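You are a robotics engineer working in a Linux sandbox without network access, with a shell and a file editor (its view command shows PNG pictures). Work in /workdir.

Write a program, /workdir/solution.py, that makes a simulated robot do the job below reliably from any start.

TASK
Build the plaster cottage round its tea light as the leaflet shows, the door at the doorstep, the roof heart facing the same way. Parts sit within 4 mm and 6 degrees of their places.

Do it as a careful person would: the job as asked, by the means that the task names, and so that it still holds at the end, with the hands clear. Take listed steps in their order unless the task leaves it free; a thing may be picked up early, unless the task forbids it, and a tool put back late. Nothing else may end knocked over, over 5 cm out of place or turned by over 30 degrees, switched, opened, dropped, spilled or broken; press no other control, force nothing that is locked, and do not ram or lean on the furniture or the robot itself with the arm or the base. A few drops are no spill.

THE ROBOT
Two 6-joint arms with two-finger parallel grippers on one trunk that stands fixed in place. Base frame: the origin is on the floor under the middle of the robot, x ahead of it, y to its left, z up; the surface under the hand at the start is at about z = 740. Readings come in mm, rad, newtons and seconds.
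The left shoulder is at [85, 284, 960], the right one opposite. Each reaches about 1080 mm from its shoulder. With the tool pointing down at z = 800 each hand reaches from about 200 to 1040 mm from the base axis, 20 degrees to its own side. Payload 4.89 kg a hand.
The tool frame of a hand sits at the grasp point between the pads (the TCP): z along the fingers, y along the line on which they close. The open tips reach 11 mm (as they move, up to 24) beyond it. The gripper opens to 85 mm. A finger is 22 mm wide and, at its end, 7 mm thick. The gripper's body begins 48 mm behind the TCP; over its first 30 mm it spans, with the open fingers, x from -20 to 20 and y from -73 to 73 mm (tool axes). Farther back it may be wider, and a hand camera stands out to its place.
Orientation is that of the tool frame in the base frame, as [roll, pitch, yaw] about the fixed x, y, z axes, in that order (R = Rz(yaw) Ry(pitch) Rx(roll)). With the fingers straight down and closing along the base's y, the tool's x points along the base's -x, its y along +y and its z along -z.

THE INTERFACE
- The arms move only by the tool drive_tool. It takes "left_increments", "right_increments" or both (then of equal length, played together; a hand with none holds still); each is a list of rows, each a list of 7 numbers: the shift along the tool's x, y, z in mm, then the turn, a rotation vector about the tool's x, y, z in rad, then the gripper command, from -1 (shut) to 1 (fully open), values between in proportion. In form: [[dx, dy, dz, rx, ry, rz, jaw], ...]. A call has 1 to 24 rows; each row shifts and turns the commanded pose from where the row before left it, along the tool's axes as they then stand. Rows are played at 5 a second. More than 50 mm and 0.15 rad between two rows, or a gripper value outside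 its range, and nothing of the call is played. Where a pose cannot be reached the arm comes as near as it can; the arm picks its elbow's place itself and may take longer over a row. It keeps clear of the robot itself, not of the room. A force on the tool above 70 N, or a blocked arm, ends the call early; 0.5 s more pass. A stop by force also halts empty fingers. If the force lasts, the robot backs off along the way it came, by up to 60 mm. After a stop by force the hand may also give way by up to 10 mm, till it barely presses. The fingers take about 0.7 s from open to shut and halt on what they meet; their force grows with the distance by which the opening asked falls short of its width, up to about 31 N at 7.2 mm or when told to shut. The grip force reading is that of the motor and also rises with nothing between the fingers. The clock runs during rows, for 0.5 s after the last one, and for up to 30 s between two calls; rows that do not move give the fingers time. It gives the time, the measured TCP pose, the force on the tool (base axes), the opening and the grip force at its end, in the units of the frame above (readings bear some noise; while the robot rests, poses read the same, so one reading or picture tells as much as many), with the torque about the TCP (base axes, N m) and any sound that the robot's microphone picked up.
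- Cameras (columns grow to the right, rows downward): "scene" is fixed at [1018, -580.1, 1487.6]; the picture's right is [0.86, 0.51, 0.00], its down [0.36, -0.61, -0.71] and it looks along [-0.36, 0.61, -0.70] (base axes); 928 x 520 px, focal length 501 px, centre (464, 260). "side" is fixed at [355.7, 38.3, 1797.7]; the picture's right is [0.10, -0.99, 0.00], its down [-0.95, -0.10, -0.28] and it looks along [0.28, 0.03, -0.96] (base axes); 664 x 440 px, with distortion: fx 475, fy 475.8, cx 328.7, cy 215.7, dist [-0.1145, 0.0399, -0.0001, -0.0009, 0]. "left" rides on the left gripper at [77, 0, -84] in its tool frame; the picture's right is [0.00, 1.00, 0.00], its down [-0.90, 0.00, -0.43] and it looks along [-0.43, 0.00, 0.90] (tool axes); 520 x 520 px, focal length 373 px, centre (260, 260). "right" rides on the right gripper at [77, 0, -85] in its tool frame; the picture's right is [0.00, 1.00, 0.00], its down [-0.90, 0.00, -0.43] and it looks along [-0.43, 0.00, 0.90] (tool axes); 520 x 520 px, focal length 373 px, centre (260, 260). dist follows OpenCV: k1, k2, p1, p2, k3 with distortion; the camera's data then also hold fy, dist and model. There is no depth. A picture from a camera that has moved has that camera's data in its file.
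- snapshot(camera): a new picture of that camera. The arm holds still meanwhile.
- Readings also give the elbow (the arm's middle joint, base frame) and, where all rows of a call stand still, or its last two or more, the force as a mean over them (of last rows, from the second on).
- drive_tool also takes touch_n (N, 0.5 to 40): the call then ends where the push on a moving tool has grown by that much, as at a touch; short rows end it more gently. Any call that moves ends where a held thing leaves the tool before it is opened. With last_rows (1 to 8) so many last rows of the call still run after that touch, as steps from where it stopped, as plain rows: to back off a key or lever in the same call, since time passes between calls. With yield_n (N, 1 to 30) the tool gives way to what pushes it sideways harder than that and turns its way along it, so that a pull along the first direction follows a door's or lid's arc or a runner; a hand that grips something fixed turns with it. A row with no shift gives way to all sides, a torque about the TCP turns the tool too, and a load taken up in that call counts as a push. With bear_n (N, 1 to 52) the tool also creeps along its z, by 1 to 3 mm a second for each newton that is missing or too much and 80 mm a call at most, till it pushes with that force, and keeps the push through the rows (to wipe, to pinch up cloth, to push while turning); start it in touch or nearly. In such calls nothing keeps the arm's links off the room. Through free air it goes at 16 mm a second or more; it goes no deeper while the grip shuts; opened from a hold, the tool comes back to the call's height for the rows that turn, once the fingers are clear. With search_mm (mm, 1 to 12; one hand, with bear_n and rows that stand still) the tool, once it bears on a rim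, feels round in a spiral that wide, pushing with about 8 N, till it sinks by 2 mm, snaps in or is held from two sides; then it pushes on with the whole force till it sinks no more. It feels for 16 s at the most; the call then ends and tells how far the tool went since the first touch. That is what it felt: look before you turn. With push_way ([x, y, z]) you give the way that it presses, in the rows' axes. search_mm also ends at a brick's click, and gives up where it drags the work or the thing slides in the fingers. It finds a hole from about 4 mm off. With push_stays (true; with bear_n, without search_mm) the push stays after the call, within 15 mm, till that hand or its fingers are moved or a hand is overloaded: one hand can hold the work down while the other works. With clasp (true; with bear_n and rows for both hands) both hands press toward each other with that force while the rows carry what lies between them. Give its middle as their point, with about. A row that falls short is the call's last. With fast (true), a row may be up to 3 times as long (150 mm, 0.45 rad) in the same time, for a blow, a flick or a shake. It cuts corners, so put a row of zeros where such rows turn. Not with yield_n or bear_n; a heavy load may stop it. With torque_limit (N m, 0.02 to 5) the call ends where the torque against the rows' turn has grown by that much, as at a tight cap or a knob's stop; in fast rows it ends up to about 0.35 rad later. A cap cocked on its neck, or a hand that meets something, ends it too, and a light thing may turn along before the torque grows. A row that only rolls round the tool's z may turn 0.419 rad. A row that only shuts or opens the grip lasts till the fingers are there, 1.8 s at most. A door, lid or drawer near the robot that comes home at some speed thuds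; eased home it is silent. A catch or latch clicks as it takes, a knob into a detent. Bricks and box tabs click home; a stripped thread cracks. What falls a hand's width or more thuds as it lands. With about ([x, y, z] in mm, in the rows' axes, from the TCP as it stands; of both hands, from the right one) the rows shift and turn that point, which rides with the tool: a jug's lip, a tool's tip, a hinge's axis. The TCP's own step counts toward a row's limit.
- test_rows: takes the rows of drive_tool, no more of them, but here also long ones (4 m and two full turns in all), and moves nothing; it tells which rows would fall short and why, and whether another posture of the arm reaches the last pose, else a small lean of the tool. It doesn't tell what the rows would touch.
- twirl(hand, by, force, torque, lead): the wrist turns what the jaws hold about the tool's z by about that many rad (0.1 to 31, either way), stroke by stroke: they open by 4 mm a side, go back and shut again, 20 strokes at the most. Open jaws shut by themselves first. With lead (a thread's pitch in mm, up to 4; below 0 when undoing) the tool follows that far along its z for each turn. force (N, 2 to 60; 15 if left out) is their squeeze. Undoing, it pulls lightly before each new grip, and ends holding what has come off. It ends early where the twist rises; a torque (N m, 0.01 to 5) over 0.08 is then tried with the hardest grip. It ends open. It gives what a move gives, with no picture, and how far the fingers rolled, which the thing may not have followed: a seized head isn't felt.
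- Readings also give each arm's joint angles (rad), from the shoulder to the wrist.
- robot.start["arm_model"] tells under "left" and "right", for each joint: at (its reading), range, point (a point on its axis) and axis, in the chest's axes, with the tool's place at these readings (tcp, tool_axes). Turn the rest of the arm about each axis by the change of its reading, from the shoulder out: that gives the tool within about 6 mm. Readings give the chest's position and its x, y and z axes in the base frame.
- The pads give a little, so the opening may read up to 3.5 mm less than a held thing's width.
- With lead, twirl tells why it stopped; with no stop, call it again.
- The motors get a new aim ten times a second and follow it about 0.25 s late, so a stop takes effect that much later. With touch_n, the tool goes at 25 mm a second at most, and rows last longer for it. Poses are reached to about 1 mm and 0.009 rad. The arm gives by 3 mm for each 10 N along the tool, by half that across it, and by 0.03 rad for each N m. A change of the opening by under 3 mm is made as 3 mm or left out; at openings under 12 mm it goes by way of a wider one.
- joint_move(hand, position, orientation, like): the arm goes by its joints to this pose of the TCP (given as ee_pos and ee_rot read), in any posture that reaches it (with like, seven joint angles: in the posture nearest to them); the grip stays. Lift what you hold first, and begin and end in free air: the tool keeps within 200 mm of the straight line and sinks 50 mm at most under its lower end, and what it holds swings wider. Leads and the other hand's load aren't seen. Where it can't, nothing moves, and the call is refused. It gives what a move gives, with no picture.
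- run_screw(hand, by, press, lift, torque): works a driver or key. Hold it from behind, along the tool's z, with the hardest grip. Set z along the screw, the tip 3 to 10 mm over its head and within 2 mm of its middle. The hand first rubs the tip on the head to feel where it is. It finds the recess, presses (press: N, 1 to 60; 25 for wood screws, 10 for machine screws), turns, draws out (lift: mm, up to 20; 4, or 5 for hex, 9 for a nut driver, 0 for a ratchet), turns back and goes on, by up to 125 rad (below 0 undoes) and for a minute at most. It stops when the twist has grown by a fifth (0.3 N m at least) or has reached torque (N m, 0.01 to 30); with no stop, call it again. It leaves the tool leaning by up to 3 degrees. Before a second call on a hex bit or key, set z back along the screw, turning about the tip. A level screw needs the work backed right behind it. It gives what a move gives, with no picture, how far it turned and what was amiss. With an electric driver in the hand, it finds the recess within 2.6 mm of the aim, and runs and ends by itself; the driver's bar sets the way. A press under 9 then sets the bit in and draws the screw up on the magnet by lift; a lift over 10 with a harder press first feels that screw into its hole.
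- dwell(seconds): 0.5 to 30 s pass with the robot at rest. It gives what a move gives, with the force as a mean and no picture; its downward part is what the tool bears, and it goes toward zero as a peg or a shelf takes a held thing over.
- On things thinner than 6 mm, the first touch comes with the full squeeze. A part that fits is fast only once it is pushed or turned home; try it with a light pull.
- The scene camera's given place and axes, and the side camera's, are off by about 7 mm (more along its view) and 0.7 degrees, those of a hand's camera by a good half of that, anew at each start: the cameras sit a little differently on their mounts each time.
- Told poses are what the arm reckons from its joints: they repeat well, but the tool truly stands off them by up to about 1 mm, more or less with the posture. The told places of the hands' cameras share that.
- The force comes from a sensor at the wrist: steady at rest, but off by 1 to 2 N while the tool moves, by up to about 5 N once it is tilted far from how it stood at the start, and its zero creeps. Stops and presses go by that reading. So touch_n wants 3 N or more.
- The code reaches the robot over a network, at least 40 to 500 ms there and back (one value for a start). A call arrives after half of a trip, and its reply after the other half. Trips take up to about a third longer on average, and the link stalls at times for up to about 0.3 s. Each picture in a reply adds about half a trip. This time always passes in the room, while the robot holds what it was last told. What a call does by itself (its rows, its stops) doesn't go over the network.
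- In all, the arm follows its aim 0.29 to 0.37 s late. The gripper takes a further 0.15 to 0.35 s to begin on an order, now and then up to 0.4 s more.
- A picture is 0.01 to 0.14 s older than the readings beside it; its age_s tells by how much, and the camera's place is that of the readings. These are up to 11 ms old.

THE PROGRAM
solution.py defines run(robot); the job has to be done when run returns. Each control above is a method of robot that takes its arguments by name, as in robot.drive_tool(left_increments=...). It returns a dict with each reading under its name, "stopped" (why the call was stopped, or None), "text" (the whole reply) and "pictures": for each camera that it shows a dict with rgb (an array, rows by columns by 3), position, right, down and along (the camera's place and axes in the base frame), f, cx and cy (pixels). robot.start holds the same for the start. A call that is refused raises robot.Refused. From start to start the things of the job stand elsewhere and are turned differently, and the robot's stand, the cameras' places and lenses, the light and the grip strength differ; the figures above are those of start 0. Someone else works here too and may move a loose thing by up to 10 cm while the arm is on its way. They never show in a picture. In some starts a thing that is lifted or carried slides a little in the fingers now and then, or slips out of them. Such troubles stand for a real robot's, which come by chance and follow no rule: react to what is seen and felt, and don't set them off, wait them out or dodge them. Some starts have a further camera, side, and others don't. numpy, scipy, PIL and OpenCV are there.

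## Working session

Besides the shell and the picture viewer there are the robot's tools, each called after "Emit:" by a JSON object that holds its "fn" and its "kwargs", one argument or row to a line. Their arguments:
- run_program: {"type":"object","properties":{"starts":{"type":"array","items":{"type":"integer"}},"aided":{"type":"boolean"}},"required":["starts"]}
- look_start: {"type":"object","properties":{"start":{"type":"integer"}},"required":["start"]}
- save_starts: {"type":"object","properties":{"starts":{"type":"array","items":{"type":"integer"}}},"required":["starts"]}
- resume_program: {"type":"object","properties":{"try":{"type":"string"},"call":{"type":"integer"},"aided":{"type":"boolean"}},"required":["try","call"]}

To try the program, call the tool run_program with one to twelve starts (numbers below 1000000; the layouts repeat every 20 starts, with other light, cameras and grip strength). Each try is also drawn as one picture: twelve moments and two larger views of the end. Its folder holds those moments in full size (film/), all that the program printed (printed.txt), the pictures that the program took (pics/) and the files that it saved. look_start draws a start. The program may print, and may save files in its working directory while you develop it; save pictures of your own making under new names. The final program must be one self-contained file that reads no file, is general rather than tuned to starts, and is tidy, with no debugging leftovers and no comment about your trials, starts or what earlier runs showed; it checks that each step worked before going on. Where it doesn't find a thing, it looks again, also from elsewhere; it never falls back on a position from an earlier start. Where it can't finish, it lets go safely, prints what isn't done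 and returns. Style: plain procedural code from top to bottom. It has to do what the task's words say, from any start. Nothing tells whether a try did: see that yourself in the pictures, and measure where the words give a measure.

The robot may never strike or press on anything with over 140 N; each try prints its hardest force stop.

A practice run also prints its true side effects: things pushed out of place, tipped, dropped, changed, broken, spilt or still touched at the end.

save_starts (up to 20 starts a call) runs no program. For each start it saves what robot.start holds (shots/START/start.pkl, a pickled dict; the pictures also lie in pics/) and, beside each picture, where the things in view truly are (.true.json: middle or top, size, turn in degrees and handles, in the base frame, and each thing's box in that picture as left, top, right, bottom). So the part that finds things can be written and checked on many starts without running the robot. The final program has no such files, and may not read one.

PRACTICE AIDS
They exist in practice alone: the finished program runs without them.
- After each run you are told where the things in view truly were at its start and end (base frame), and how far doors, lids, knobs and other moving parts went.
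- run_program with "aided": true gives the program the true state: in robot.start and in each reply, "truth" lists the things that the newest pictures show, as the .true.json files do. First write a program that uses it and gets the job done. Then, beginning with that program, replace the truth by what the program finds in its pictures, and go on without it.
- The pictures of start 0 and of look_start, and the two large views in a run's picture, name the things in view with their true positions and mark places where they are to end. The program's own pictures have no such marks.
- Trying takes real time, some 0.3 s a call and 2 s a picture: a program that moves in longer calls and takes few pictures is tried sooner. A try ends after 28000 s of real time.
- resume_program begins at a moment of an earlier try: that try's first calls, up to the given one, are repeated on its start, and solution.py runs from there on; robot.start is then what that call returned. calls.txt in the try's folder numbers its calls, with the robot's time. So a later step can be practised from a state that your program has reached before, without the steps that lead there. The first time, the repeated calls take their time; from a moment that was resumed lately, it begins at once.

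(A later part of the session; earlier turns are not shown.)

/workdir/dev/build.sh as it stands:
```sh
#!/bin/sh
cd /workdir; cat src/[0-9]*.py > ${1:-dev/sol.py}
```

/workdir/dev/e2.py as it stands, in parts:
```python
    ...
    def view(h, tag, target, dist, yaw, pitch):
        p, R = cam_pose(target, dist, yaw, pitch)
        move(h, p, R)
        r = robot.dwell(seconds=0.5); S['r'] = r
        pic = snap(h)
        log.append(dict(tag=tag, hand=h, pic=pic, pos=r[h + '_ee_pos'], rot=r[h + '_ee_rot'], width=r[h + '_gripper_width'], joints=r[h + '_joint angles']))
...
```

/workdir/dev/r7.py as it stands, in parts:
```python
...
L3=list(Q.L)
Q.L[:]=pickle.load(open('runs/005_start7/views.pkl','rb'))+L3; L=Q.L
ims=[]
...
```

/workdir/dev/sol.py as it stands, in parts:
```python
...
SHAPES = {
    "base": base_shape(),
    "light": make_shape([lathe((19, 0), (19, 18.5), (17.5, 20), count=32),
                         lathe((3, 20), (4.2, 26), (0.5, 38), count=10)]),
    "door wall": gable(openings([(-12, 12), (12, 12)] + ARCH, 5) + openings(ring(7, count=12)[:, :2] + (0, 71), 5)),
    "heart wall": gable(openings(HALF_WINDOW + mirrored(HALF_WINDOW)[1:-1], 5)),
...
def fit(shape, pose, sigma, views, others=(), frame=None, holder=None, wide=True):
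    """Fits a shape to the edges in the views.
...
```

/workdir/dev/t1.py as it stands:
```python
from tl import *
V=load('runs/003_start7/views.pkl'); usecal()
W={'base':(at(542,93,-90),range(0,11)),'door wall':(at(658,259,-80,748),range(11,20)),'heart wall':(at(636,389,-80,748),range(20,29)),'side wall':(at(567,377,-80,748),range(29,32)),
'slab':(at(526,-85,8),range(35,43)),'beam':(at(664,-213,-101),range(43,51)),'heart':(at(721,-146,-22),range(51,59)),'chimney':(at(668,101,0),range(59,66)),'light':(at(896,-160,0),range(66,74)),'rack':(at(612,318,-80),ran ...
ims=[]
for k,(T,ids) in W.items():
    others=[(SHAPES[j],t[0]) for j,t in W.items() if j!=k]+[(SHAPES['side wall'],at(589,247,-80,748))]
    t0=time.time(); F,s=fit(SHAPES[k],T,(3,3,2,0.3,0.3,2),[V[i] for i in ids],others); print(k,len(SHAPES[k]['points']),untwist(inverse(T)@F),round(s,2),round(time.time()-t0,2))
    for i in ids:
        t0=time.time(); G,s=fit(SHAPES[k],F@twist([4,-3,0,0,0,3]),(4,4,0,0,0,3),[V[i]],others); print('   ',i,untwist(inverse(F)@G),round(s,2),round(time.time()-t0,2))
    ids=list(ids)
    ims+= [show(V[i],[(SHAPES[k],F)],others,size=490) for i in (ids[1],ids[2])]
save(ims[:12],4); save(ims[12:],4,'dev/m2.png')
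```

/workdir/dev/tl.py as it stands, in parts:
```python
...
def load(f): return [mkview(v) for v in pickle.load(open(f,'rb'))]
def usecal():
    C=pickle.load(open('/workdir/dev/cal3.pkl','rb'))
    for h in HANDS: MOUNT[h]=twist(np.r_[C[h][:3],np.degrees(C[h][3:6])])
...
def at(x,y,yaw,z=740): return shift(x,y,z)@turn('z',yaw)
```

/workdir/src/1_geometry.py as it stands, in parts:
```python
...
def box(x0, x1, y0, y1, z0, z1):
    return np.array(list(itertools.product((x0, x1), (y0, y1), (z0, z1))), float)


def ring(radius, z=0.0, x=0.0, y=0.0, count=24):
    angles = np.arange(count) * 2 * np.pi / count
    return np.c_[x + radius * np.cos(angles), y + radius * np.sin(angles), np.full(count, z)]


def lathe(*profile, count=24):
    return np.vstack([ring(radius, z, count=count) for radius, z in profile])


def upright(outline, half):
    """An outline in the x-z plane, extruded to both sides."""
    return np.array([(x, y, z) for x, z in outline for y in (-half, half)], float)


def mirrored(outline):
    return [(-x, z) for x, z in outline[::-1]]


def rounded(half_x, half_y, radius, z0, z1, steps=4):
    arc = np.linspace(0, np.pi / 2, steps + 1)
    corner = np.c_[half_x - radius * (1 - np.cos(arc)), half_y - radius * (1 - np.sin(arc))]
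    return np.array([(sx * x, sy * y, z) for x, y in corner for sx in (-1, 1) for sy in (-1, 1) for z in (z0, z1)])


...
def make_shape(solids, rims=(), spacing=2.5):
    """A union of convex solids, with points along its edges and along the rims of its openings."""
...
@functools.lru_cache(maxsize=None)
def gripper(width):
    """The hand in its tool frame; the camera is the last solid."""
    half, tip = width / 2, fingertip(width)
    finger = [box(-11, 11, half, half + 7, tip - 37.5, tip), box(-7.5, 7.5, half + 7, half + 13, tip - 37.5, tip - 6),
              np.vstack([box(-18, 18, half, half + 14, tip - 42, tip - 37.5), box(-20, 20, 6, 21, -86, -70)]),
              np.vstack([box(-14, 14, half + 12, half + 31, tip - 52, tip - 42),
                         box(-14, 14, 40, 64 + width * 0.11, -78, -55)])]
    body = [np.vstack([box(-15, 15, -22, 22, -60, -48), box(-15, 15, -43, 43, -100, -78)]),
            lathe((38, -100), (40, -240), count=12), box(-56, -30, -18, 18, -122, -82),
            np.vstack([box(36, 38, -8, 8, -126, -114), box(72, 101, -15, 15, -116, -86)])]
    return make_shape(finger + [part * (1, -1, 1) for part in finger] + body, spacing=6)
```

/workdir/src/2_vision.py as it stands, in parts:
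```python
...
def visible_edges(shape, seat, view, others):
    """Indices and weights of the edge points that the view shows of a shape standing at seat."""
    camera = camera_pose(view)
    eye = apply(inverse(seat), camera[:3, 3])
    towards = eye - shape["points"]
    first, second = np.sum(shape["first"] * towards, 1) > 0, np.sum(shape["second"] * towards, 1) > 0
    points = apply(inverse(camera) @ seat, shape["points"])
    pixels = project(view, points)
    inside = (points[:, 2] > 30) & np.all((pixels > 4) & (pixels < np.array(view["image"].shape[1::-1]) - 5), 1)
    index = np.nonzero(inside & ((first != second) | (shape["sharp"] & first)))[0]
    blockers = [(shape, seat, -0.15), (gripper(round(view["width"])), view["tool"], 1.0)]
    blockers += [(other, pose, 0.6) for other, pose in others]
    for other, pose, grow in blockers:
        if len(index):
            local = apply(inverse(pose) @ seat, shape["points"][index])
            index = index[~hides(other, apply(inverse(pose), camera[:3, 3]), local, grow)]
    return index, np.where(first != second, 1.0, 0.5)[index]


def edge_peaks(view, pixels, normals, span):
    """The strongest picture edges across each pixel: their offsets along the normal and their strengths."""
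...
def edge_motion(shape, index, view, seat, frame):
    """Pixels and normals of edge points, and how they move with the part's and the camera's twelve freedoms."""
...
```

```bash
cd /workdir; python3 - <<'E'
import re
s=open('src/1_geometry.py').read()
s=s.replace('''def gripper(width):
    """The hand in its tool frame; the camera is the last solid."""''','''def gripper(width, camera=True):
    """The hand in its tool frame, with or without its camera."""''')
s=s.replace('''box(-56, -30, -18, 18, -122, -82),
            np.vstack([box(36, 38, -8, 8, -126, -114), box(72, 101, -15, 15, -116, -86)])]
''','''box(-56, -30, -18, 18, -122, -82)]
    if camera:
        body.append(np.vstack([box(36, 38, -8, 8, -126, -114), box(66, 101, -15, 15, -116, -82)]))
''')
open('src/1_geometry.py','w').write(s)
s=open('src/2_vision.py').read()
s=s.replace('gripper(round(view["width"]))','gripper(round(view["width"]), False)')
open('src/2_vision.py','w').write(s)
E
dev/build.sh; python3 dev/t1.py
```

```text
base 712 [-0.16 -0.83 -0.1   0.15 -0.01 -0.3 ] 0.98 0.21
    0 [-0.    0.12 -0.01 -0.   -0.01  0.03] 1.0 0.03
    1 [ 0.09  0.17 -0.01 -0.   -0.01  0.  ] 1.0 0.02
    2 [ 0.   -0.2  -0.01 -0.   -0.01 -0.04] 0.94 0.03
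    3 [-0.15 -0.03 -0.01 -0.   -0.01  0.02] 1.0 0.03
    4 [ 0.1  -0.1  -0.01 -0.   -0.01  0.03] 0.99 0.03
    5 [-0.16 -0.1  -0.01 -0.   -0.01 -0.01] 1.0 0.03
    6 [ 0.14 -0.09 -0.01 -0.   -0.01  0.03] 1.0 0.03
    7 [ 0.18  0.14 -0.01 -0.   -0.01 -0.  ] 0.99 0.03
    8 [-0.13  0.09 -0.01 -0.   -0.01 -0.02] 0.96 0.03
    9 [-0.02 -0.01 -0.01 -0.   -0.01 -0.  ] 0.99 0.03
    10 [-0.01  0.06 -0.01 -0.   -0.01 -0.02] 0.98 0.03
door wall 616 [ 0.19 -1.23  0.82  0.06 -0.03 -0.33] 0.98 0.11
    11 [-0.02  0.   -0.   -0.   -0.   -0.01] 0.99 0.02
    12 [-0.06  0.04 -0.   -0.   -0.    0.  ] 0.99 0.02
    13 [ 0.25  0.11 -0.   -0.   -0.    0.18] 0.99 0.02
    14 [ 0.    0.07 -0.   -0.   -0.    0.22] 0.98 0.02
    15 [-0.21 -0.02 -0.   -0.   -0.    0.03] 0.98 0.01
    16 [-0.07 -0.09 -0.   -0.   -0.    0.03] 0.97 0.01
    17 [-0.05 -0.1  -0.   -0.   -0.   -0.05] 0.97 0.01
    18 [-0.19  0.32 -0.   -0.   -0.   -0.11] 0.98 0.02
    19 [ 0.    0.03 -0.   -0.   -0.   -0.01] 0.99 0.02
heart wall 588 [ 0.09 -1.46  0.78 -0.01  0.01 -0.31] 0.97 0.1
    20 [ 0.02  0.08 -0.    0.    0.    0.  ] 0.99 0.02
    21 [-0.11  0.09 -0.    0.    0.    0.02] 0.94 0.02
    22 [ 0.01  0.12 -0.    0.    0.    0.05] 0.98 0.02
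    23 [ 0.06  0.03 -0.    0.    0.    0.19] 0.97 0.02
    24 [-0.19 -0.1  -0.    0.    0.   -0.04] 0.99 0.01
    25 [-0.02 -0.11 -0.    0.    0.   -0.07] 0.97 0.01
    26 [ 0.11  0.01 -0.    0.    0.    0.07] 0.99 0.01
    27 [-0.04  0.29  0.    0.    0.   -0.16] 0.96 0.02
    28 [ 0.09 -0.17 -0.    0.    0.    0.03] 0.98 0.02
side wall 404 [-0.13 -1.28 -0.    0.17  0.02 -0.16] 0.98 0.03
    29 [-0.15  0.05 -0.01  0.   -0.01 -0.18] 1.0 0.02
    30 [ 0.03  0.18 -0.01  0.   -0.01  0.35] 1.0 0.01
    31 [ 0.12  0.   -0.01  0.   -0.01  0.05] 0.95 0.02
slab 427 [-0.28  0.51 -0.68 -0.05  0.78  0.15] 0.99 0.09
    35 [-0.08 -0.15 -0.05  0.04  0.    0.03] 1.0 0.02
    36 [ 0.16  0.01 -0.05  0.04  0.    0.05] 1.0 0.02
    37 [ 0.33  0.17 -0.05  0.04  0.    0.03] 0.99 0.02
    38 [ 0.3  -0.02 -0.05  0.04  0.    0.08] 0.99 0.02
    39 [ 0.01  0.22 -0.05  0.04  0.    0.05] 0.98 0.02
    40 [-0.3   0.12 -0.06  0.04  0.    0.05] 0.99 0.02
    41 [ 0.16  0.03 -0.05  0.04  0.    0.03] 1.0 0.02
    42 [-0.1  -0.17 -0.05  0.04  0.    0.  ] 0.96 0.02
beam 364 [-0.37 -0.27  0.59  0.    0.07 -0.28] 1.0 0.08
    43 [-0.19 -0.   -0.    0.   -0.    0.01] 1.0 0.01
    44 [ 0.09 -0.05 -0.    0.   -0.   -0.02] 0.99 0.01
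    45 [-0.01  0.12 -0.    0.   -0.   -0.  ] 1.0 0.02
    46 [ 0.03 -0.1  -0.    0.   -0.    0.01] 1.0 0.02
    47 [-0.13 -0.13 -0.    0.   -0.   -0.01] 1.0 0.02
    48 [-0.01  0.18 -0.    0.   -0.    0.08] 1.0 0.02
    49 [ 0.   -0.01 -0.    0.   -0.   -0.01] 1.0 0.01
    50 [ 0.19  0.02 -0.    0.   -0.   -0.01] 1.0 0.02
heart 506 [-0.56  0.27  0.21  0.07 -0.08 -0.33] 0.92 0.06
    51 [ 0.02 -0.21  0.   -0.   -0.    0.13] 0.94 0.01
    52 [-0.05  0.19  0.   -0.   -0.    0.09] 0.93 0.01
    53 [-0.02  0.11  0.   -0.   -0.   -0.2 ] 0.94 0.01
    54 [ 0.16 -0.19  0.   -0.   -0.    0.13] 0.93 0.01
    55 [ 0.02  0.04  0.   -0.   -0.    0.28] 0.94 0.01
    56 [ 0.04 -0.1   0.   -0.   -0.    1.36] 0.92 0.01
    57 [-0.2  -0.13  0.   -0.   -0.    0.28] 0.93 0.01
    58 [ 0.06  0.03  0.   -0.   -0.    0.48] 0.93 0.01
chimney 480 [-0.1   0.48  0.84  0.05 -0.12 -0.39] 0.96 0.05
    59 [-0.2  -0.11  0.01 -0.   -0.    3.  ] 1.0 0.01
    60 [-0.2   0.02  0.01  0.    0.    3.36] 0.95 0.01
    61 [-0.02  0.    0.01  0.    0.    3.24] 1.0 0.01
    62 [ 0.   -0.18  0.01  0.    0.    3.36] 0.98 0.01
    63 [0.2  0.26 0.01 0.   0.   3.38] 0.93 0.01
    64 [ 0.04 -0.12  0.01  0.    0.    3.14] 0.98 0.01
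    65 [ 0.06 -0.05  0.01  0.    0.    3.27] 0.96 0.01
light 442 [-0.29 -0.14  1.29  0.01 -0.24  0.15] 0.94 0.05
    66 [ 0.03  0.01  0.02 -0.   -0.    2.98] 0.89 0.01
    67 [ 0.05 -0.09  0.02  0.    0.    3.38] 0.95 0.01
    68 [-0.22 -0.    0.02 -0.   -0.    2.87] 0.91 0.01
    69 [0.01 0.09 0.02 0.   0.   3.18] 0.94 0.01
    70 [ 0.1   0.04  0.02 -0.   -0.    2.9 ] 0.97 0.01
    71 [ 0.08 -0.03  0.02 -0.   -0.    2.93] 0.95 0.01
    72 [ 0.06 -0.09  0.02 -0.   -0.    2.96] 0.98 0.01
    73 [-0.25 -0.01  0.02 -0.   -0.    2.82] 0.95 0.01
rack 624 [ 0.12 -0.61 -0.03  0.13  0.   -0.3 ] 0.97 0.29
    11 [-0.22 -0.16 -0.01  0.   -0.01 -0.01] 0.99 0.03
    12 [-0.24 -0.16 -0.01  0.   -0.01 -0.03] 0.98 0.02
    13 [ 0.01 -0.21 -0.01  0.   -0.01  0.1 ] 1.0 0.02
    14 [-0.09 -0.2  -0.01  0.   -0.01 -0.  ] 0.96 0.02
    15 [-0.38  0.1  -0.01  0.   -0.01 -0.  ] 0.98 0.02
    16 [-0.13  0.09 -0.01  0.   -0.01 -0.02] 0.94 0.02
    17 [-0.07 -0.13 -0.01  0.   -0.01 -0.07] 0.93 0.02
    18 [-0.41  0.02 -0.01  0.   -0.01  0.03] 0.98 0.03
    19 [-0.05 -0.07 -0.01  0.   -0.01  0.01] 0.98 0.03
    20 [ 0.21 -0.09 -0.01  0.   -0.01 -0.01] 0.99 0.03
    21 [-0.08  0.08 -0.01  0.   -0.01  0.07] 0.99 0.02
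    22 [ 0.14  0.06 -0.01  0.   -0.01  0.01] 0.99 0.02
    23 [ 0.38 -0.07 -0.01  0.   -0.01 -0.03] 0.94 0.03
    24 [ 0.46  0.04 -0.01  0.   -0.01  0.05] 0.94 0.02
    25 [ 0.3   0.15 -0.01  0.   -0.01  0.06] 0.94 0.02
    26 [ 0.16  0.04 -0.01  0.   -0.01  0.03] 0.95 0.02
    27 [ 0.32  0.08 -0.01  0.   -0.01  0.06] 0.98 0.02
    28 [ 0.16 -0.07 -0.01  0.   -0.01 -0.03] 0.99 0.02
    29 [-0.11 -0.06 -0.01  0.   -0.01 -0.04] 0.99 0.03
    30 [ 0.09  0.37 -0.01  0.   -0.01  0.05] 0.98 0.02
    31 [ 0.71 -0.04 -0.01  0.   -0.01 -0.02] 0.96 0.02
    32 [ 0.19 -0.09 -0.01  0.   -0.01  0.05] 0.99 0.02
    33 [-0.19  0.51 -0.01  0.   -0.01 -0.03] 0.98 0.02
    34 [ 0.25  0.36 -0.01  0.   -0.01  0.02] 0.99 0.02
leaflet 464 [ 0.37  0.11  4.29 -0.57 -0.03 -0.32] 0.91 0.04
    12 [-0.09 -0.13  0.03 -0.    0.03  0.07] 1.0 0.01
    13 [ 0.2  -0.03  0.03 -0.    0.03 -0.15] 1.0 0.01
    14 [-0.3  -0.44  0.03 -0.    0.03  0.05] 0.93 0.01
    22 [ 2.06 -3.96 -0.01 -0.    0.04 -1.34] 0.89 0.01
    31 [-0.56  0.    0.03 -0.    0.03  0.16] 0.89 0.01
    34 [ 2.3   1.01  0.04 -0.    0.03  0.2 ] 1.0 0.01
```

View /workdir/dev/m.png

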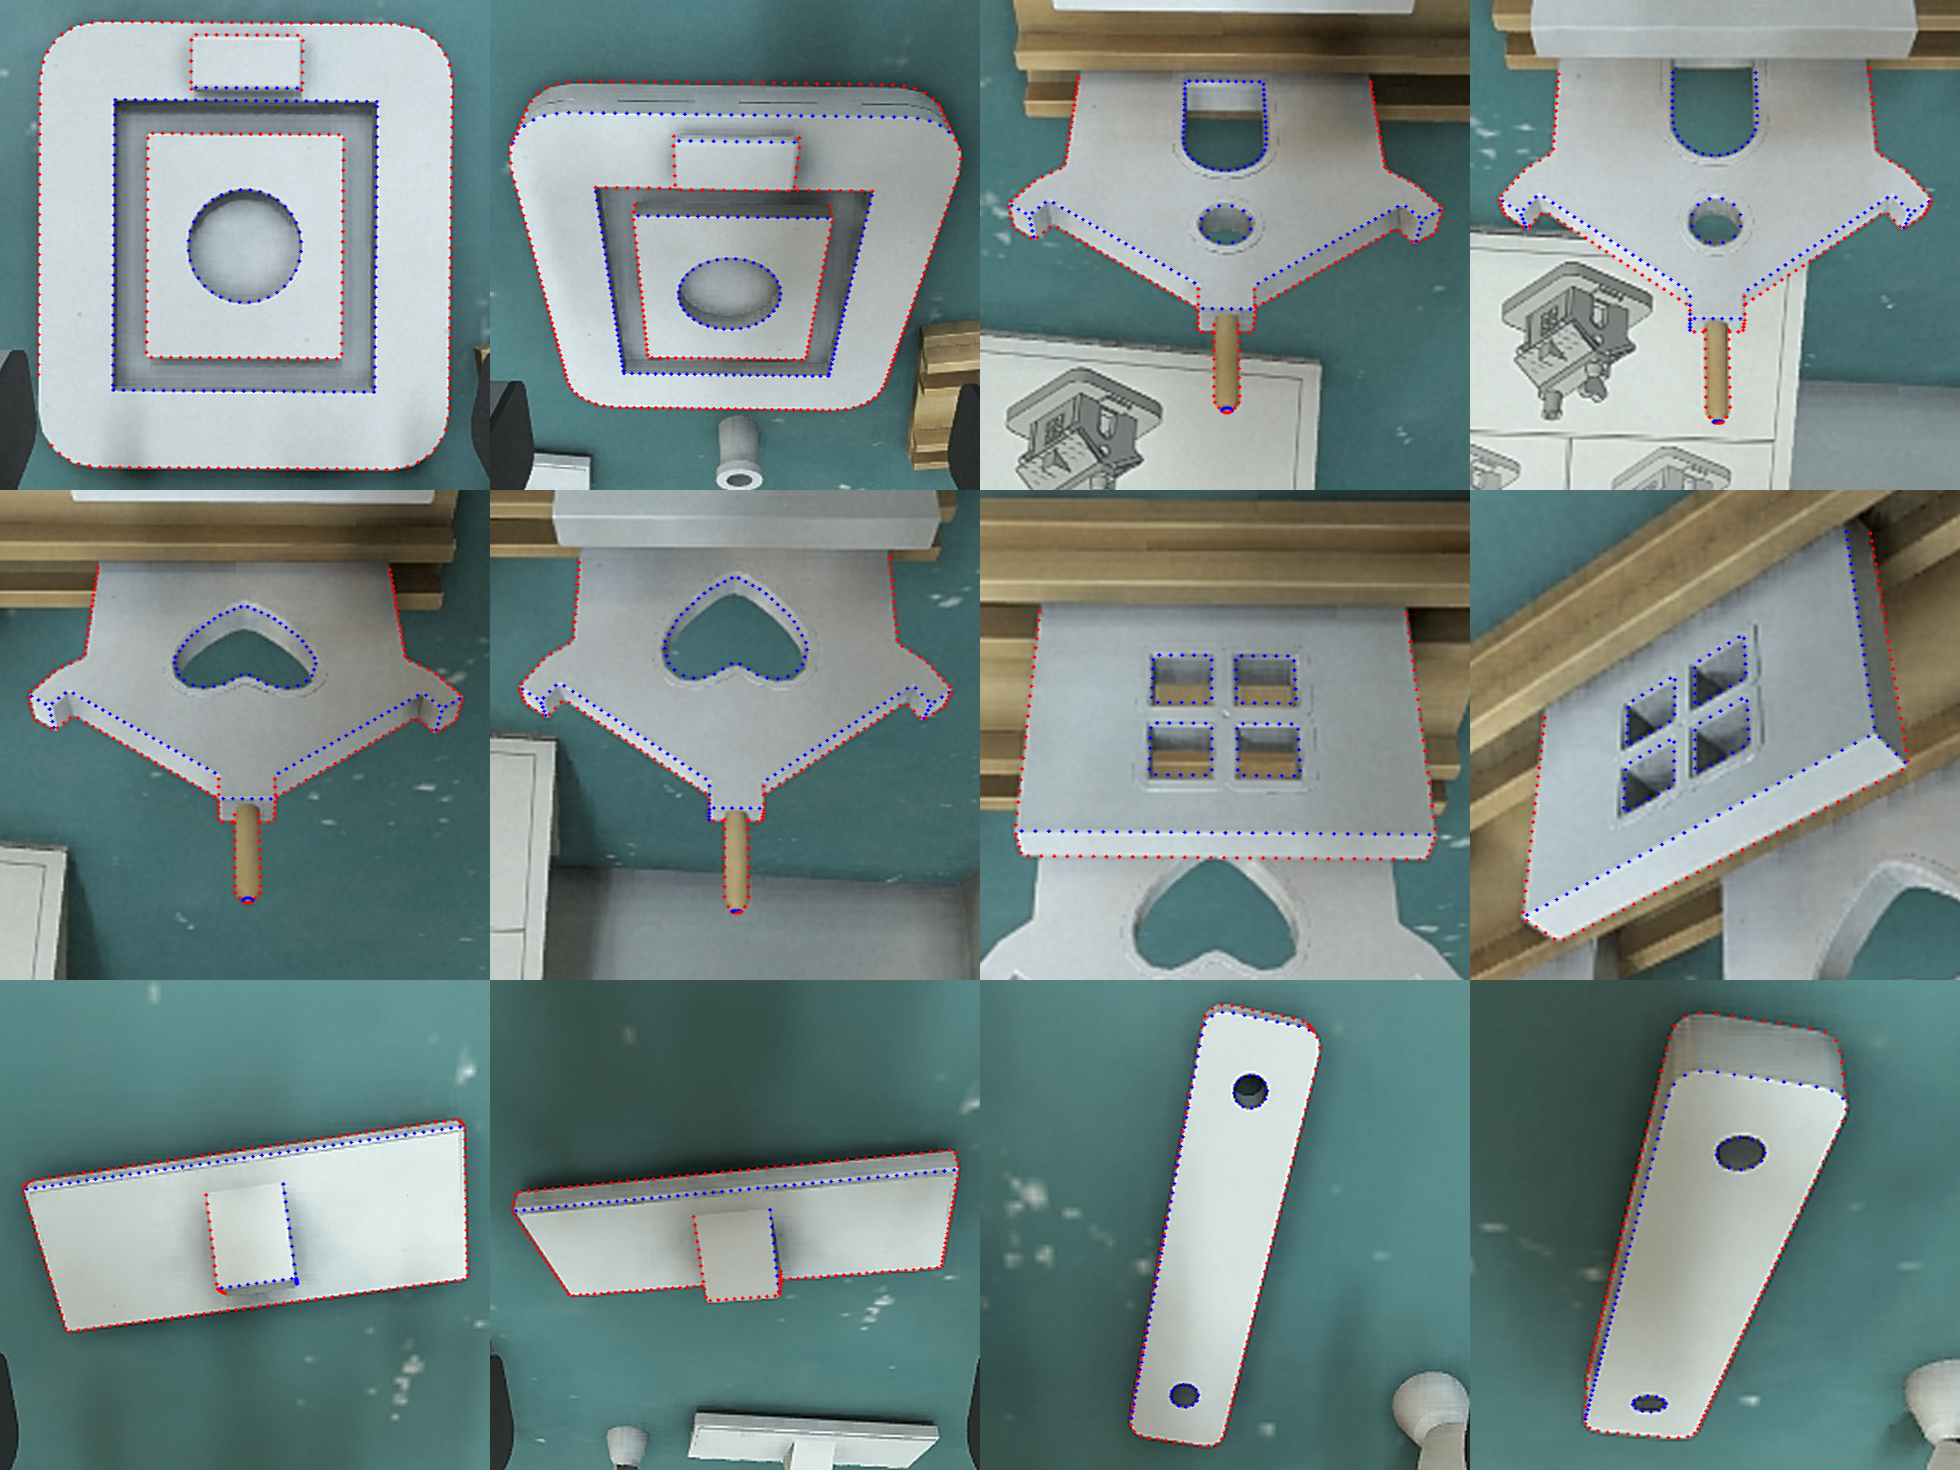

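View /workdir/dev/m2.png

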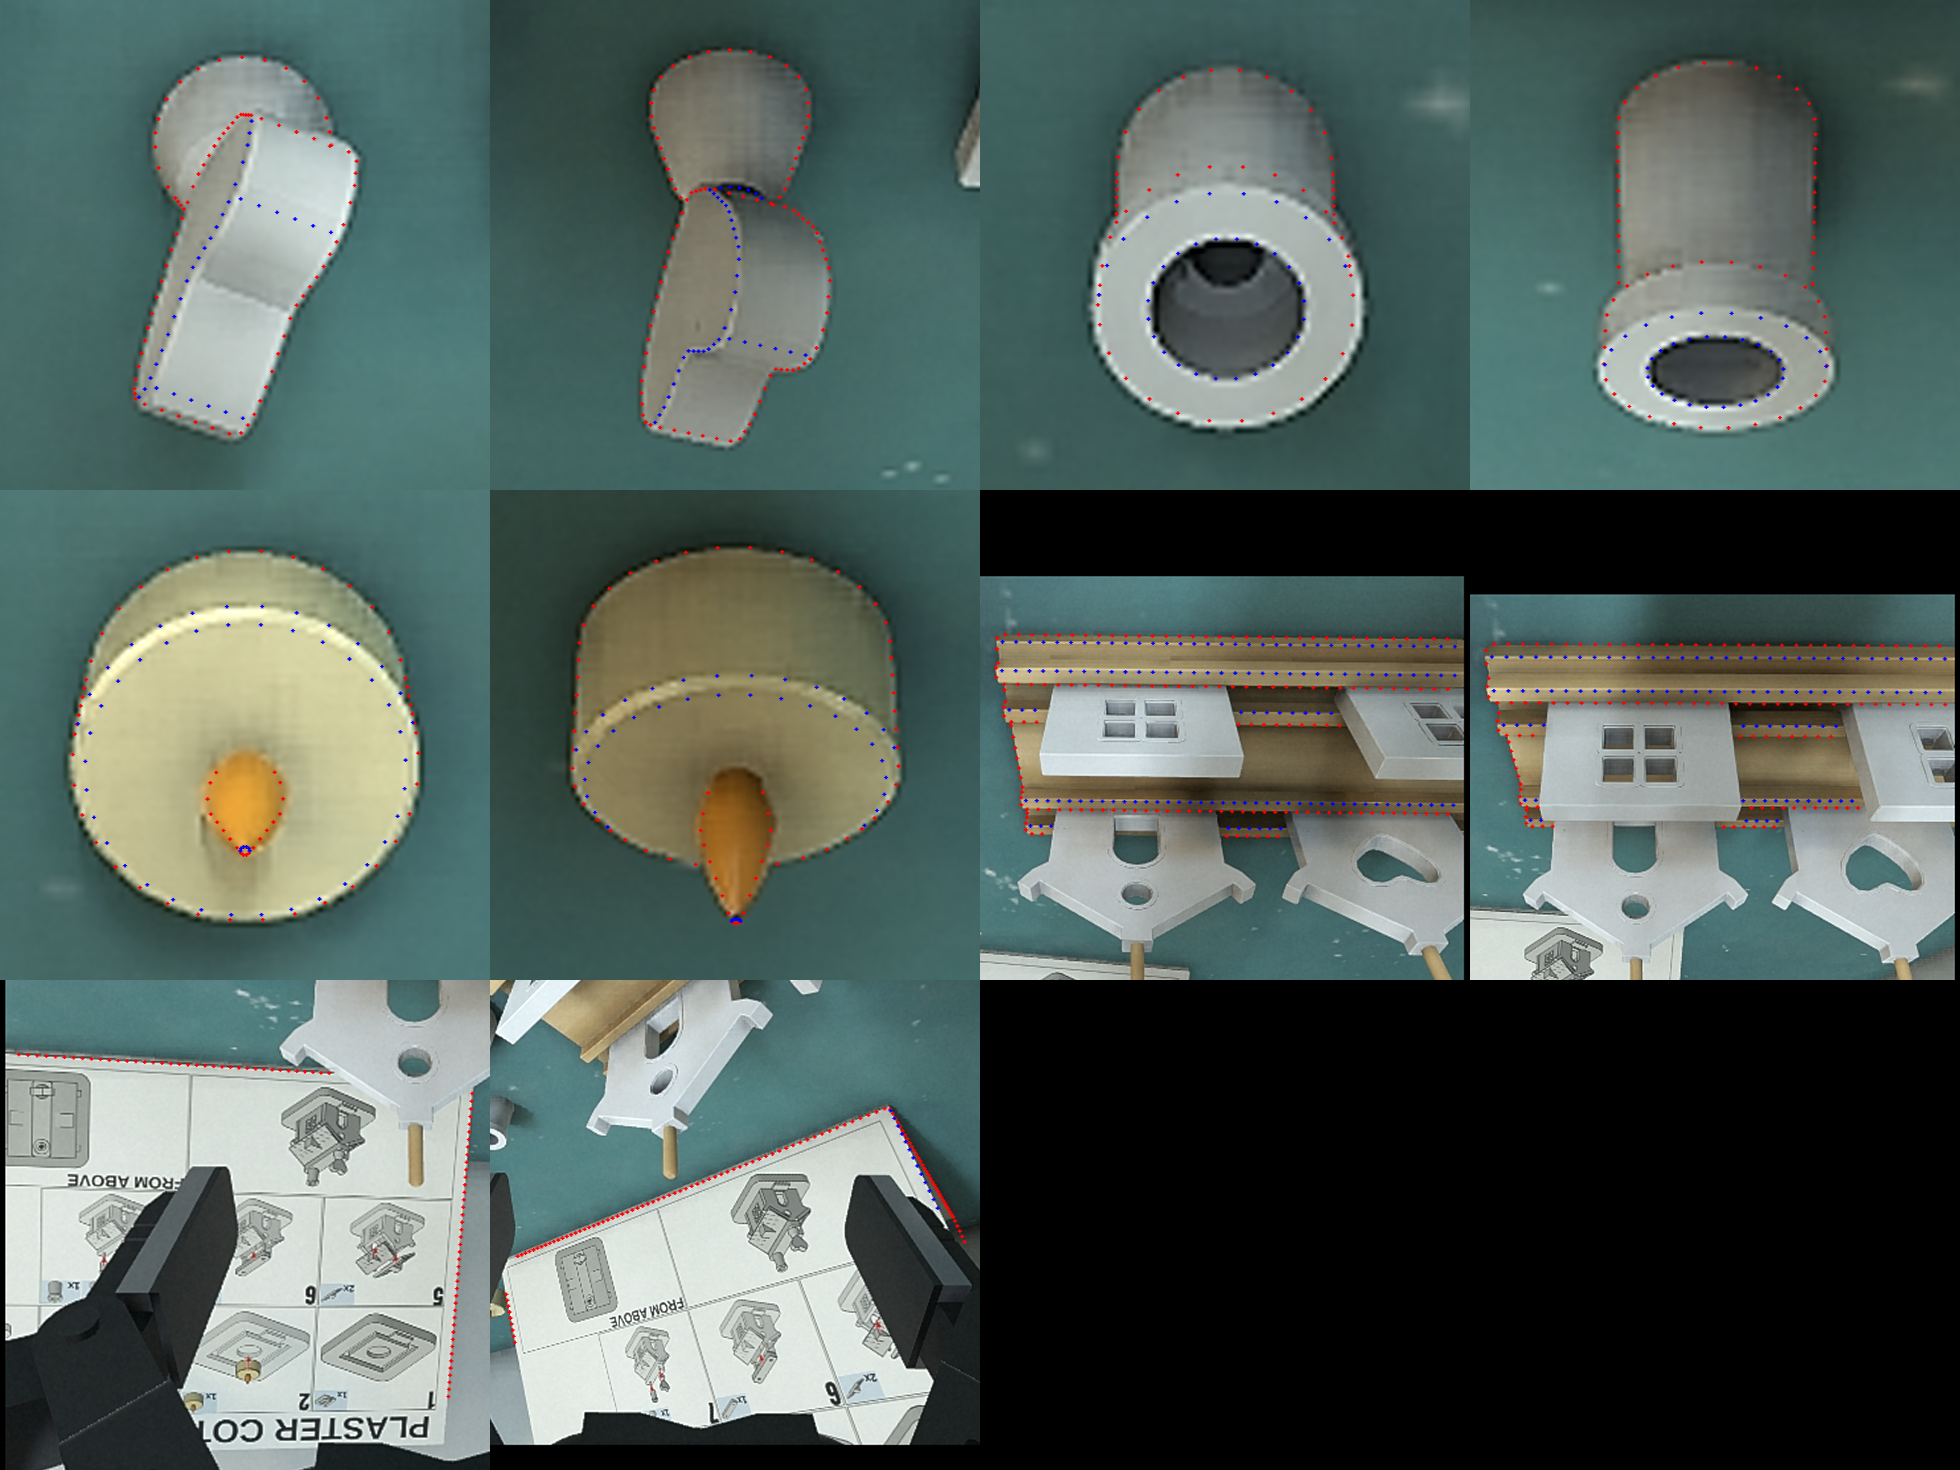

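```bash
cd /workdir; cat > dev/t2.py <<'E'
from tl import *
from scipy.spatial import cKDTree
V=load('runs/003_start7/views.pkl'); V5=load('runs/005_start7/views.pkl'); usecal()
W={'base':(at(542,93,-90),range(0,11)),'door wall':(at(658,259,-80,748),range(11,20)),'heart wall':(at(636,389,-80,748),range(20,29)),'side wall':(at(567,377,-80,748),range(20,32)),
'slab':(at(526,-85,8),range(35,43)),'beam':(at(664,-213,-101),range(43,51)),'heart':(at(721,-146,-22),range(51,59)),'chimney':(at(668,101,0),range(59,66)),'light':(at(896,-160,0),range(66,74)),'rack':(at(612,318,-80),range(11,35)),'leaflet':(at(927,132,-88),[12,13,14,22,31,34])}
extra={'door wall':[43],'slab':[0],'beam':[32],'heart':[8],'chimney':[16],'light':[24],'base':[16,18,43,45],'leaflet':[24,25,26]}
def g(p):
    sl=np.tan(np.radians(p['pitch'])); zs=lambda x:p['ez']+(p['ex']-x)*sl
    w=p['w']; t=p['t']
    lug=[(w,p['z1']),(p['x2'],p['z2']),(p['x3'],p['z3']),(p['x4'],p['z4']),(p['ex'],p['ez'])]
    core=[(w,0),(w,zs(w)),(p['nx'],zs(p['nx']))]; wing=[(w,p['z1']),(p['ex'],p['ez']),(w,zs(w))]
    s=[upright(q,t) for q in (core+mirrored(core),lug,mirrored(lug),wing,mirrored(wing))]
    s+=[box(-p['nx'],p['nx'],-t,t,zs(p['nx']),p['nz']),lathe((p['r'],p['nz']),(p['r'],p['dz']),(p['r2'],p['top']),count=12)]
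    return make_shape(s)
def base(p):
    H=p['H']; plate=rounded(p['X'],p['Y'],p['r'],0,H,5); a,b=p['ox'],p['oy']
    front=np.vstack([plate[plate[:,1]<0],box(-p['X'],p['X'],-55,-b,0,H)])
    return make_shape([front,front*(1,-1,1),box(a,p['X'],-b,b,0,H),box(-p['X'],-a,-b,b,0,H),box(-a,a,-b,b,0,12),box(-p['ix'],p['ix'],-p['iy'],p['iy'],12,H),box(-p['sx'],p['sx'],p['s0'],p['s1'],H,p['sz'])],[(ring(p['rr'],H,count=36),(0,0,1))],3.5)
def heart(p):
    o=[(0,p['z0'])]+[(p['x%d'%i],p['z%d'%i]) for i in range(1,9)]+[(0,p['z9'])]
    return make_shape([lathe((p['r0'],0),(p['r0'],p['h0']),(p['r1'],14),(p['r2'],19)),upright(o,p['t']),upright(mirrored(o),p['t'])],spacing=2)
M={'door wall':(g,dict(pitch=35,ex=48,ez=63,w=45,t=5,z1=50,x2=52,z2=55,x3=58.7,z3=64.5,x4=52.5,z4=68.7,nx=7,nz=99,r=3,dz=122,r2=1.2,top=124.5)),
'base':(base,dict(H=20,X=72,Y=78,r=20,ox=45.8,oy=50.8,ix=34.2,iy=39.2,sx=19,s0=-72,s1=-54,sz=25,rr=19.8)),
'side wall':(lambda p:make_shape([box(-p['w'],p['w'],-p['t'],p['t'],0,p['h'])]),dict(w=39,t=5,h=64)),
'slab':(lambda p:make_shape([box(-14,14,-38.5,38.5,0,p['k']),box(-p['X'],p['X'],-p['Y'],p['Y'],p['k'],p['t']),upright([(p['a'],p['t']),(p['b'],p['h']),(p['c'],p['t'])],p['w'])]),dict(k=5,X=24,Y=62,t=12,a=-16,b=7,h=28,c=18,w=11)),
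'beam':(lambda p:make_shape([rounded(p['X'],p['Y'],p['r'],0,p['h'],3)],[(ring(p['hr'],p['h'],0,y,12),(0,0,1)) for y in(-p['y'],p['y'])]),dict(X=14,Y=62,r=5,h=13,hr=4.1,y=45)),
'chimney':(lambda p:make_shape([lathe((p['r0'],0),(p['r1'],p['z'])),lathe((p['r2'],p['z']),(p['r2'],p['h']))],[(ring(p['r3'],p['h']),(0,0,1))],2),dict(r0=11,r1=10,z=27,r2=12,h=32,r3=7)),
'light':(lambda p:make_shape([lathe((p['r'],0),(p['r'],p['z']),(p['r1'],p['h']),count=32),lathe((p['f0'],p['h']),(p['f1'],26),(p['f2'],32),(0.5,p['top']),count=10)]),dict(r=19,z=19,r1=18,h=20,f0=3,f1=4.4,f2=3,top=38)),
'heart':(heart,dict(r0=11.3,h0=2.5,r1=8,r2=5,t=6,z0=18,x1=7,z1=22,x2=14,z2=30,x3=17.3,z3=36.5,x4=17.8,z4=41,x5=16.4,z5=45,x6=13.6,z6=47.2,x7=10.3,z7=47.9,x8=6,z8=46.8,z9=43)),
'leaflet':(lambda p:make_shape([np.array([(x,y,z) for x in(-p['w'],p['w']) for y,z in((-96.5,p['z0']),(p['y'],265),(96.5,0))])],spacing=6),dict(w=210,y=47,z0=3)),
}
for k,(build,p) in M.items():
    T,ids=W[k]; views=[V[i] for i in ids]+[V5[i] for i in extra.get(k,[])]
    others=[(SHAPES[j],t[0]) for j,t in W.items() if j!=k]+[(SHAPES['side wall'],at(589,247,-80,748))]
    jobs=[(v,T,others) for v in views]
    if k=='door wall':
        o2=[(SHAPES[j],t[0]) for j,t in W.items() if j!='heart wall']+others[-1:]
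        jobs+=[(V[i],W['heart wall'][0],o2) for i in range(20,35)]
    p=dict(p); p0=dict(p); sw=0
    for it in range(4):
        sh=build(p); D=[]
        for n in p:
            s2=build({**p,n:p[n]+.01}); d,j=cKDTree(s2['points']).query(sh['points']); dd=(s2['points'][j]-sh['points'])/.01; dd[d>.05]=0; D.append(dd)
        D=np.array(D); A=np.zeros((len(p)+1,)*2); b=np.zeros(len(p)+1); rs=[]
        for v,T,o in jobs:
            F,s=fit(sh,T,(2,2,0,0,0,1),[v],o)
            if s<.5: continue
            idx,w=visible_edges(sh,F,v,o); px,nr,mo=edge_motion(sh,idx,v,F,F); wh,st=edge_peaks(v,px,nr,4)
            share=st*np.exp(-.5*(wh/1.)**2); tot=share.sum(1)+1e-9; r=(share*wh).sum(1)/tot; ww=w*tot/(tot+.15)
            out=np.sign(np.einsum('ij,ij->i',mo[:,:3],sh['first'][idx]+sh['second'][idx]))*(w==1)
            J=np.c_[np.einsum('ij,kij->ik',mo[:,:3],D[:,idx]),out]; Jp=mo[:,[0,1,5]]
            H=Jp.T@(Jp*ww[:,None])+np.eye(3)*.1; K=np.linalg.solve(H,Jp.T*ww); J=J-Jp@(K@J); r=r-Jp@(K@r)
            A+=J.T@(J*ww[:,None]); b+=J.T@(ww*r); rs.append(np.sqrt(ww@r**2/ww.sum()))
        pr=np.r_[np.ones(len(p))*3,1e5 if len(sys.argv)>1 else 3]
        x=np.linalg.solve(A+np.diag(pr),b-pr*np.r_[[p[n]-p0[n] for n in p],0])
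        for n,d in zip(p,x): p[n]+=d
    print(k,{n:round(float(v),2) for n,v in p.items()},'swell',round(x[-1],2),'rms',np.round(np.mean(rs),2))
E
python3 dev/t2.py; echo; python3 dev/t2.py noswell
```

```text
door wall {'pitch': 34.92, 'ex': 48.13, 'ez': 63.46, 'w': 45.01, 't': 4.94, 'z1': 50.08, 'x2': 52.2, 'z2': 55.26, 'x3': 58.84, 'z3': 64.61, 'x4': 51.99, 'z4': 69.02, 'nx': 6.97, 'nz': 99.19, 'r': 3.0, 'dz': 122.45, 'r2': 1.96, 'top': 124.5} swell -0.06 rms 0.22
base {'H': 18.94, 'X': 72.47, 'Y': 78.51, 'r': 20.3, 'ox': 46.02, 'oy': 51.05, 'ix': 34.5, 'iy': 39.48, 'sx': 18.93, 's0': -72.35, 's1': -54.3, 'sz': 23.27, 'rr': 20.13} swell -0.24 rms 0.28
side wall {'w': 38.93, 't': 4.79, 'h': 63.9} swell 0.13 rms 0.22
slab {'k': 4.93, 'X': 23.83, 'Y': 61.77, 't': 11.5, 'a': -16.63, 'b': 7.09, 'h': 28.32, 'c': 18.75, 'w': 10.82} swell -0.04 rms 0.2
beam {'X': 14.12, 'Y': 62.29, 'r': 5.02, 'h': 12.85, 'hr': 4.24, 'y': 45.16} swell -0.14 rms 0.2
chimney {'r0': 11.11, 'r1': 9.74, 'z': 26.98, 'r2': 12.2, 'h': 32.28, 'r3': 6.92} swell -0.15 rms 0.26
light {'r': 19.36, 'z': 18.72, 'r1': 18.62, 'h': 19.73, 'f0': 3.32, 'f1': 4.86, 'f2': 3.37, 'top': 37.96} swell -0.37 rms 0.42
heart {'r0': 11.43, 'h0': 2.81, 'r1': 8.09, 'r2': 5.16, 't': 5.78, 'z0': 17.32, 'x1': 7.11, 'z1': 21.77, 'x2': 14.22, 'z2': 29.91, 'x3': 17.28, 'z3': 36.4, 'x4': 17.78, 'z4': 40.78, 'x5': 16.26, 'z5': 44.87, 'x6': 13.64, 'z6': 47.42, 'x7': 10.29, 'z7': 47.9, 'x8': 6.25, 'z8': 46.36, 'z9': 42.9} swell 0.16 rms 0.27
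leaflet {'w': 210.73, 'y': 46.92, 'z0': 3.6} swell -0.37 rms 0.3

door wall {'pitch': 34.93, 'ex': 48.14, 'ez': 63.42, 'w': 44.98, 't': 4.9, 'z1': 50.08, 'x2': 52.19, 'z2': 55.29, 'x3': 58.8, 'z3': 64.6, 'x4': 51.99, 'z4': 68.99, 'nx': 6.92, 'nz': 99.17, 'r': 2.96, 'dz': 122.42, 'r2': 1.95, 'top': 124.48} swell -0.0 rms 0.22
base {'H': 18.66, 'X': 72.37, 'Y': 78.4, 'r': 20.18, 'ox': 46.14, 'oy': 51.17, 'ix': 34.38, 'iy': 39.38, 'sx': 18.72, 's0': -72.26, 's1': -54.45, 'sz': 22.95, 'rr': 20.14} swell -0.0 rms 0.21
side wall {'w': 39.04, 't': 4.86, 'h': 63.82} swell 0.0 rms 0.19
slab {'k': 4.94, 'X': 23.81, 'Y': 61.75, 't': 11.43, 'a': -16.63, 'b': 7.09, 'h': 28.27, 'c': 18.69, 'w': 10.8} swell -0.0 rms 0.19
beam {'X': 14.04, 'Y': 62.24, 'r': 4.97, 'h': 12.69, 'hr': 4.23, 'y': 45.18} swell -0.0 rms 0.16
chimney {'r0': 11.01, 'r1': 9.68, 'z': 27.03, 'r2': 12.11, 'h': 32.22, 'r3': 6.93} swell -0.0 rms 0.22
light {'r': 19.04, 'z': 18.85, 'r1': 18.59, 'h': 19.65, 'f0': 3.09, 'f1': 4.6, 'f2': 3.09, 'top': 37.7} swell -0.0 rms 0.33
heart {'r0': 11.55, 'h0': 2.83, 'r1': 8.19, 'r2': 5.2, 't': 5.86, 'z0': 17.3, 'x1': 7.18, 'z1': 21.57, 'x2': 14.34, 'z2': 29.85, 'x3': 17.41, 'z3': 36.36, 'x4': 17.88, 'z4': 40.76, 'x5': 16.39, 'z5': 44.88, 'x6': 13.64, 'z6': 47.43, 'x7': 10.26, 'z7': 47.87, 'x8': 6.24, 'z8': 46.37, 'z9': 42.92} swell 0.0 rms 0.23
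leaflet {'w': 210.65, 'y': 47.14, 'z0': 3.49} swell -0.0 rms 0.3
```

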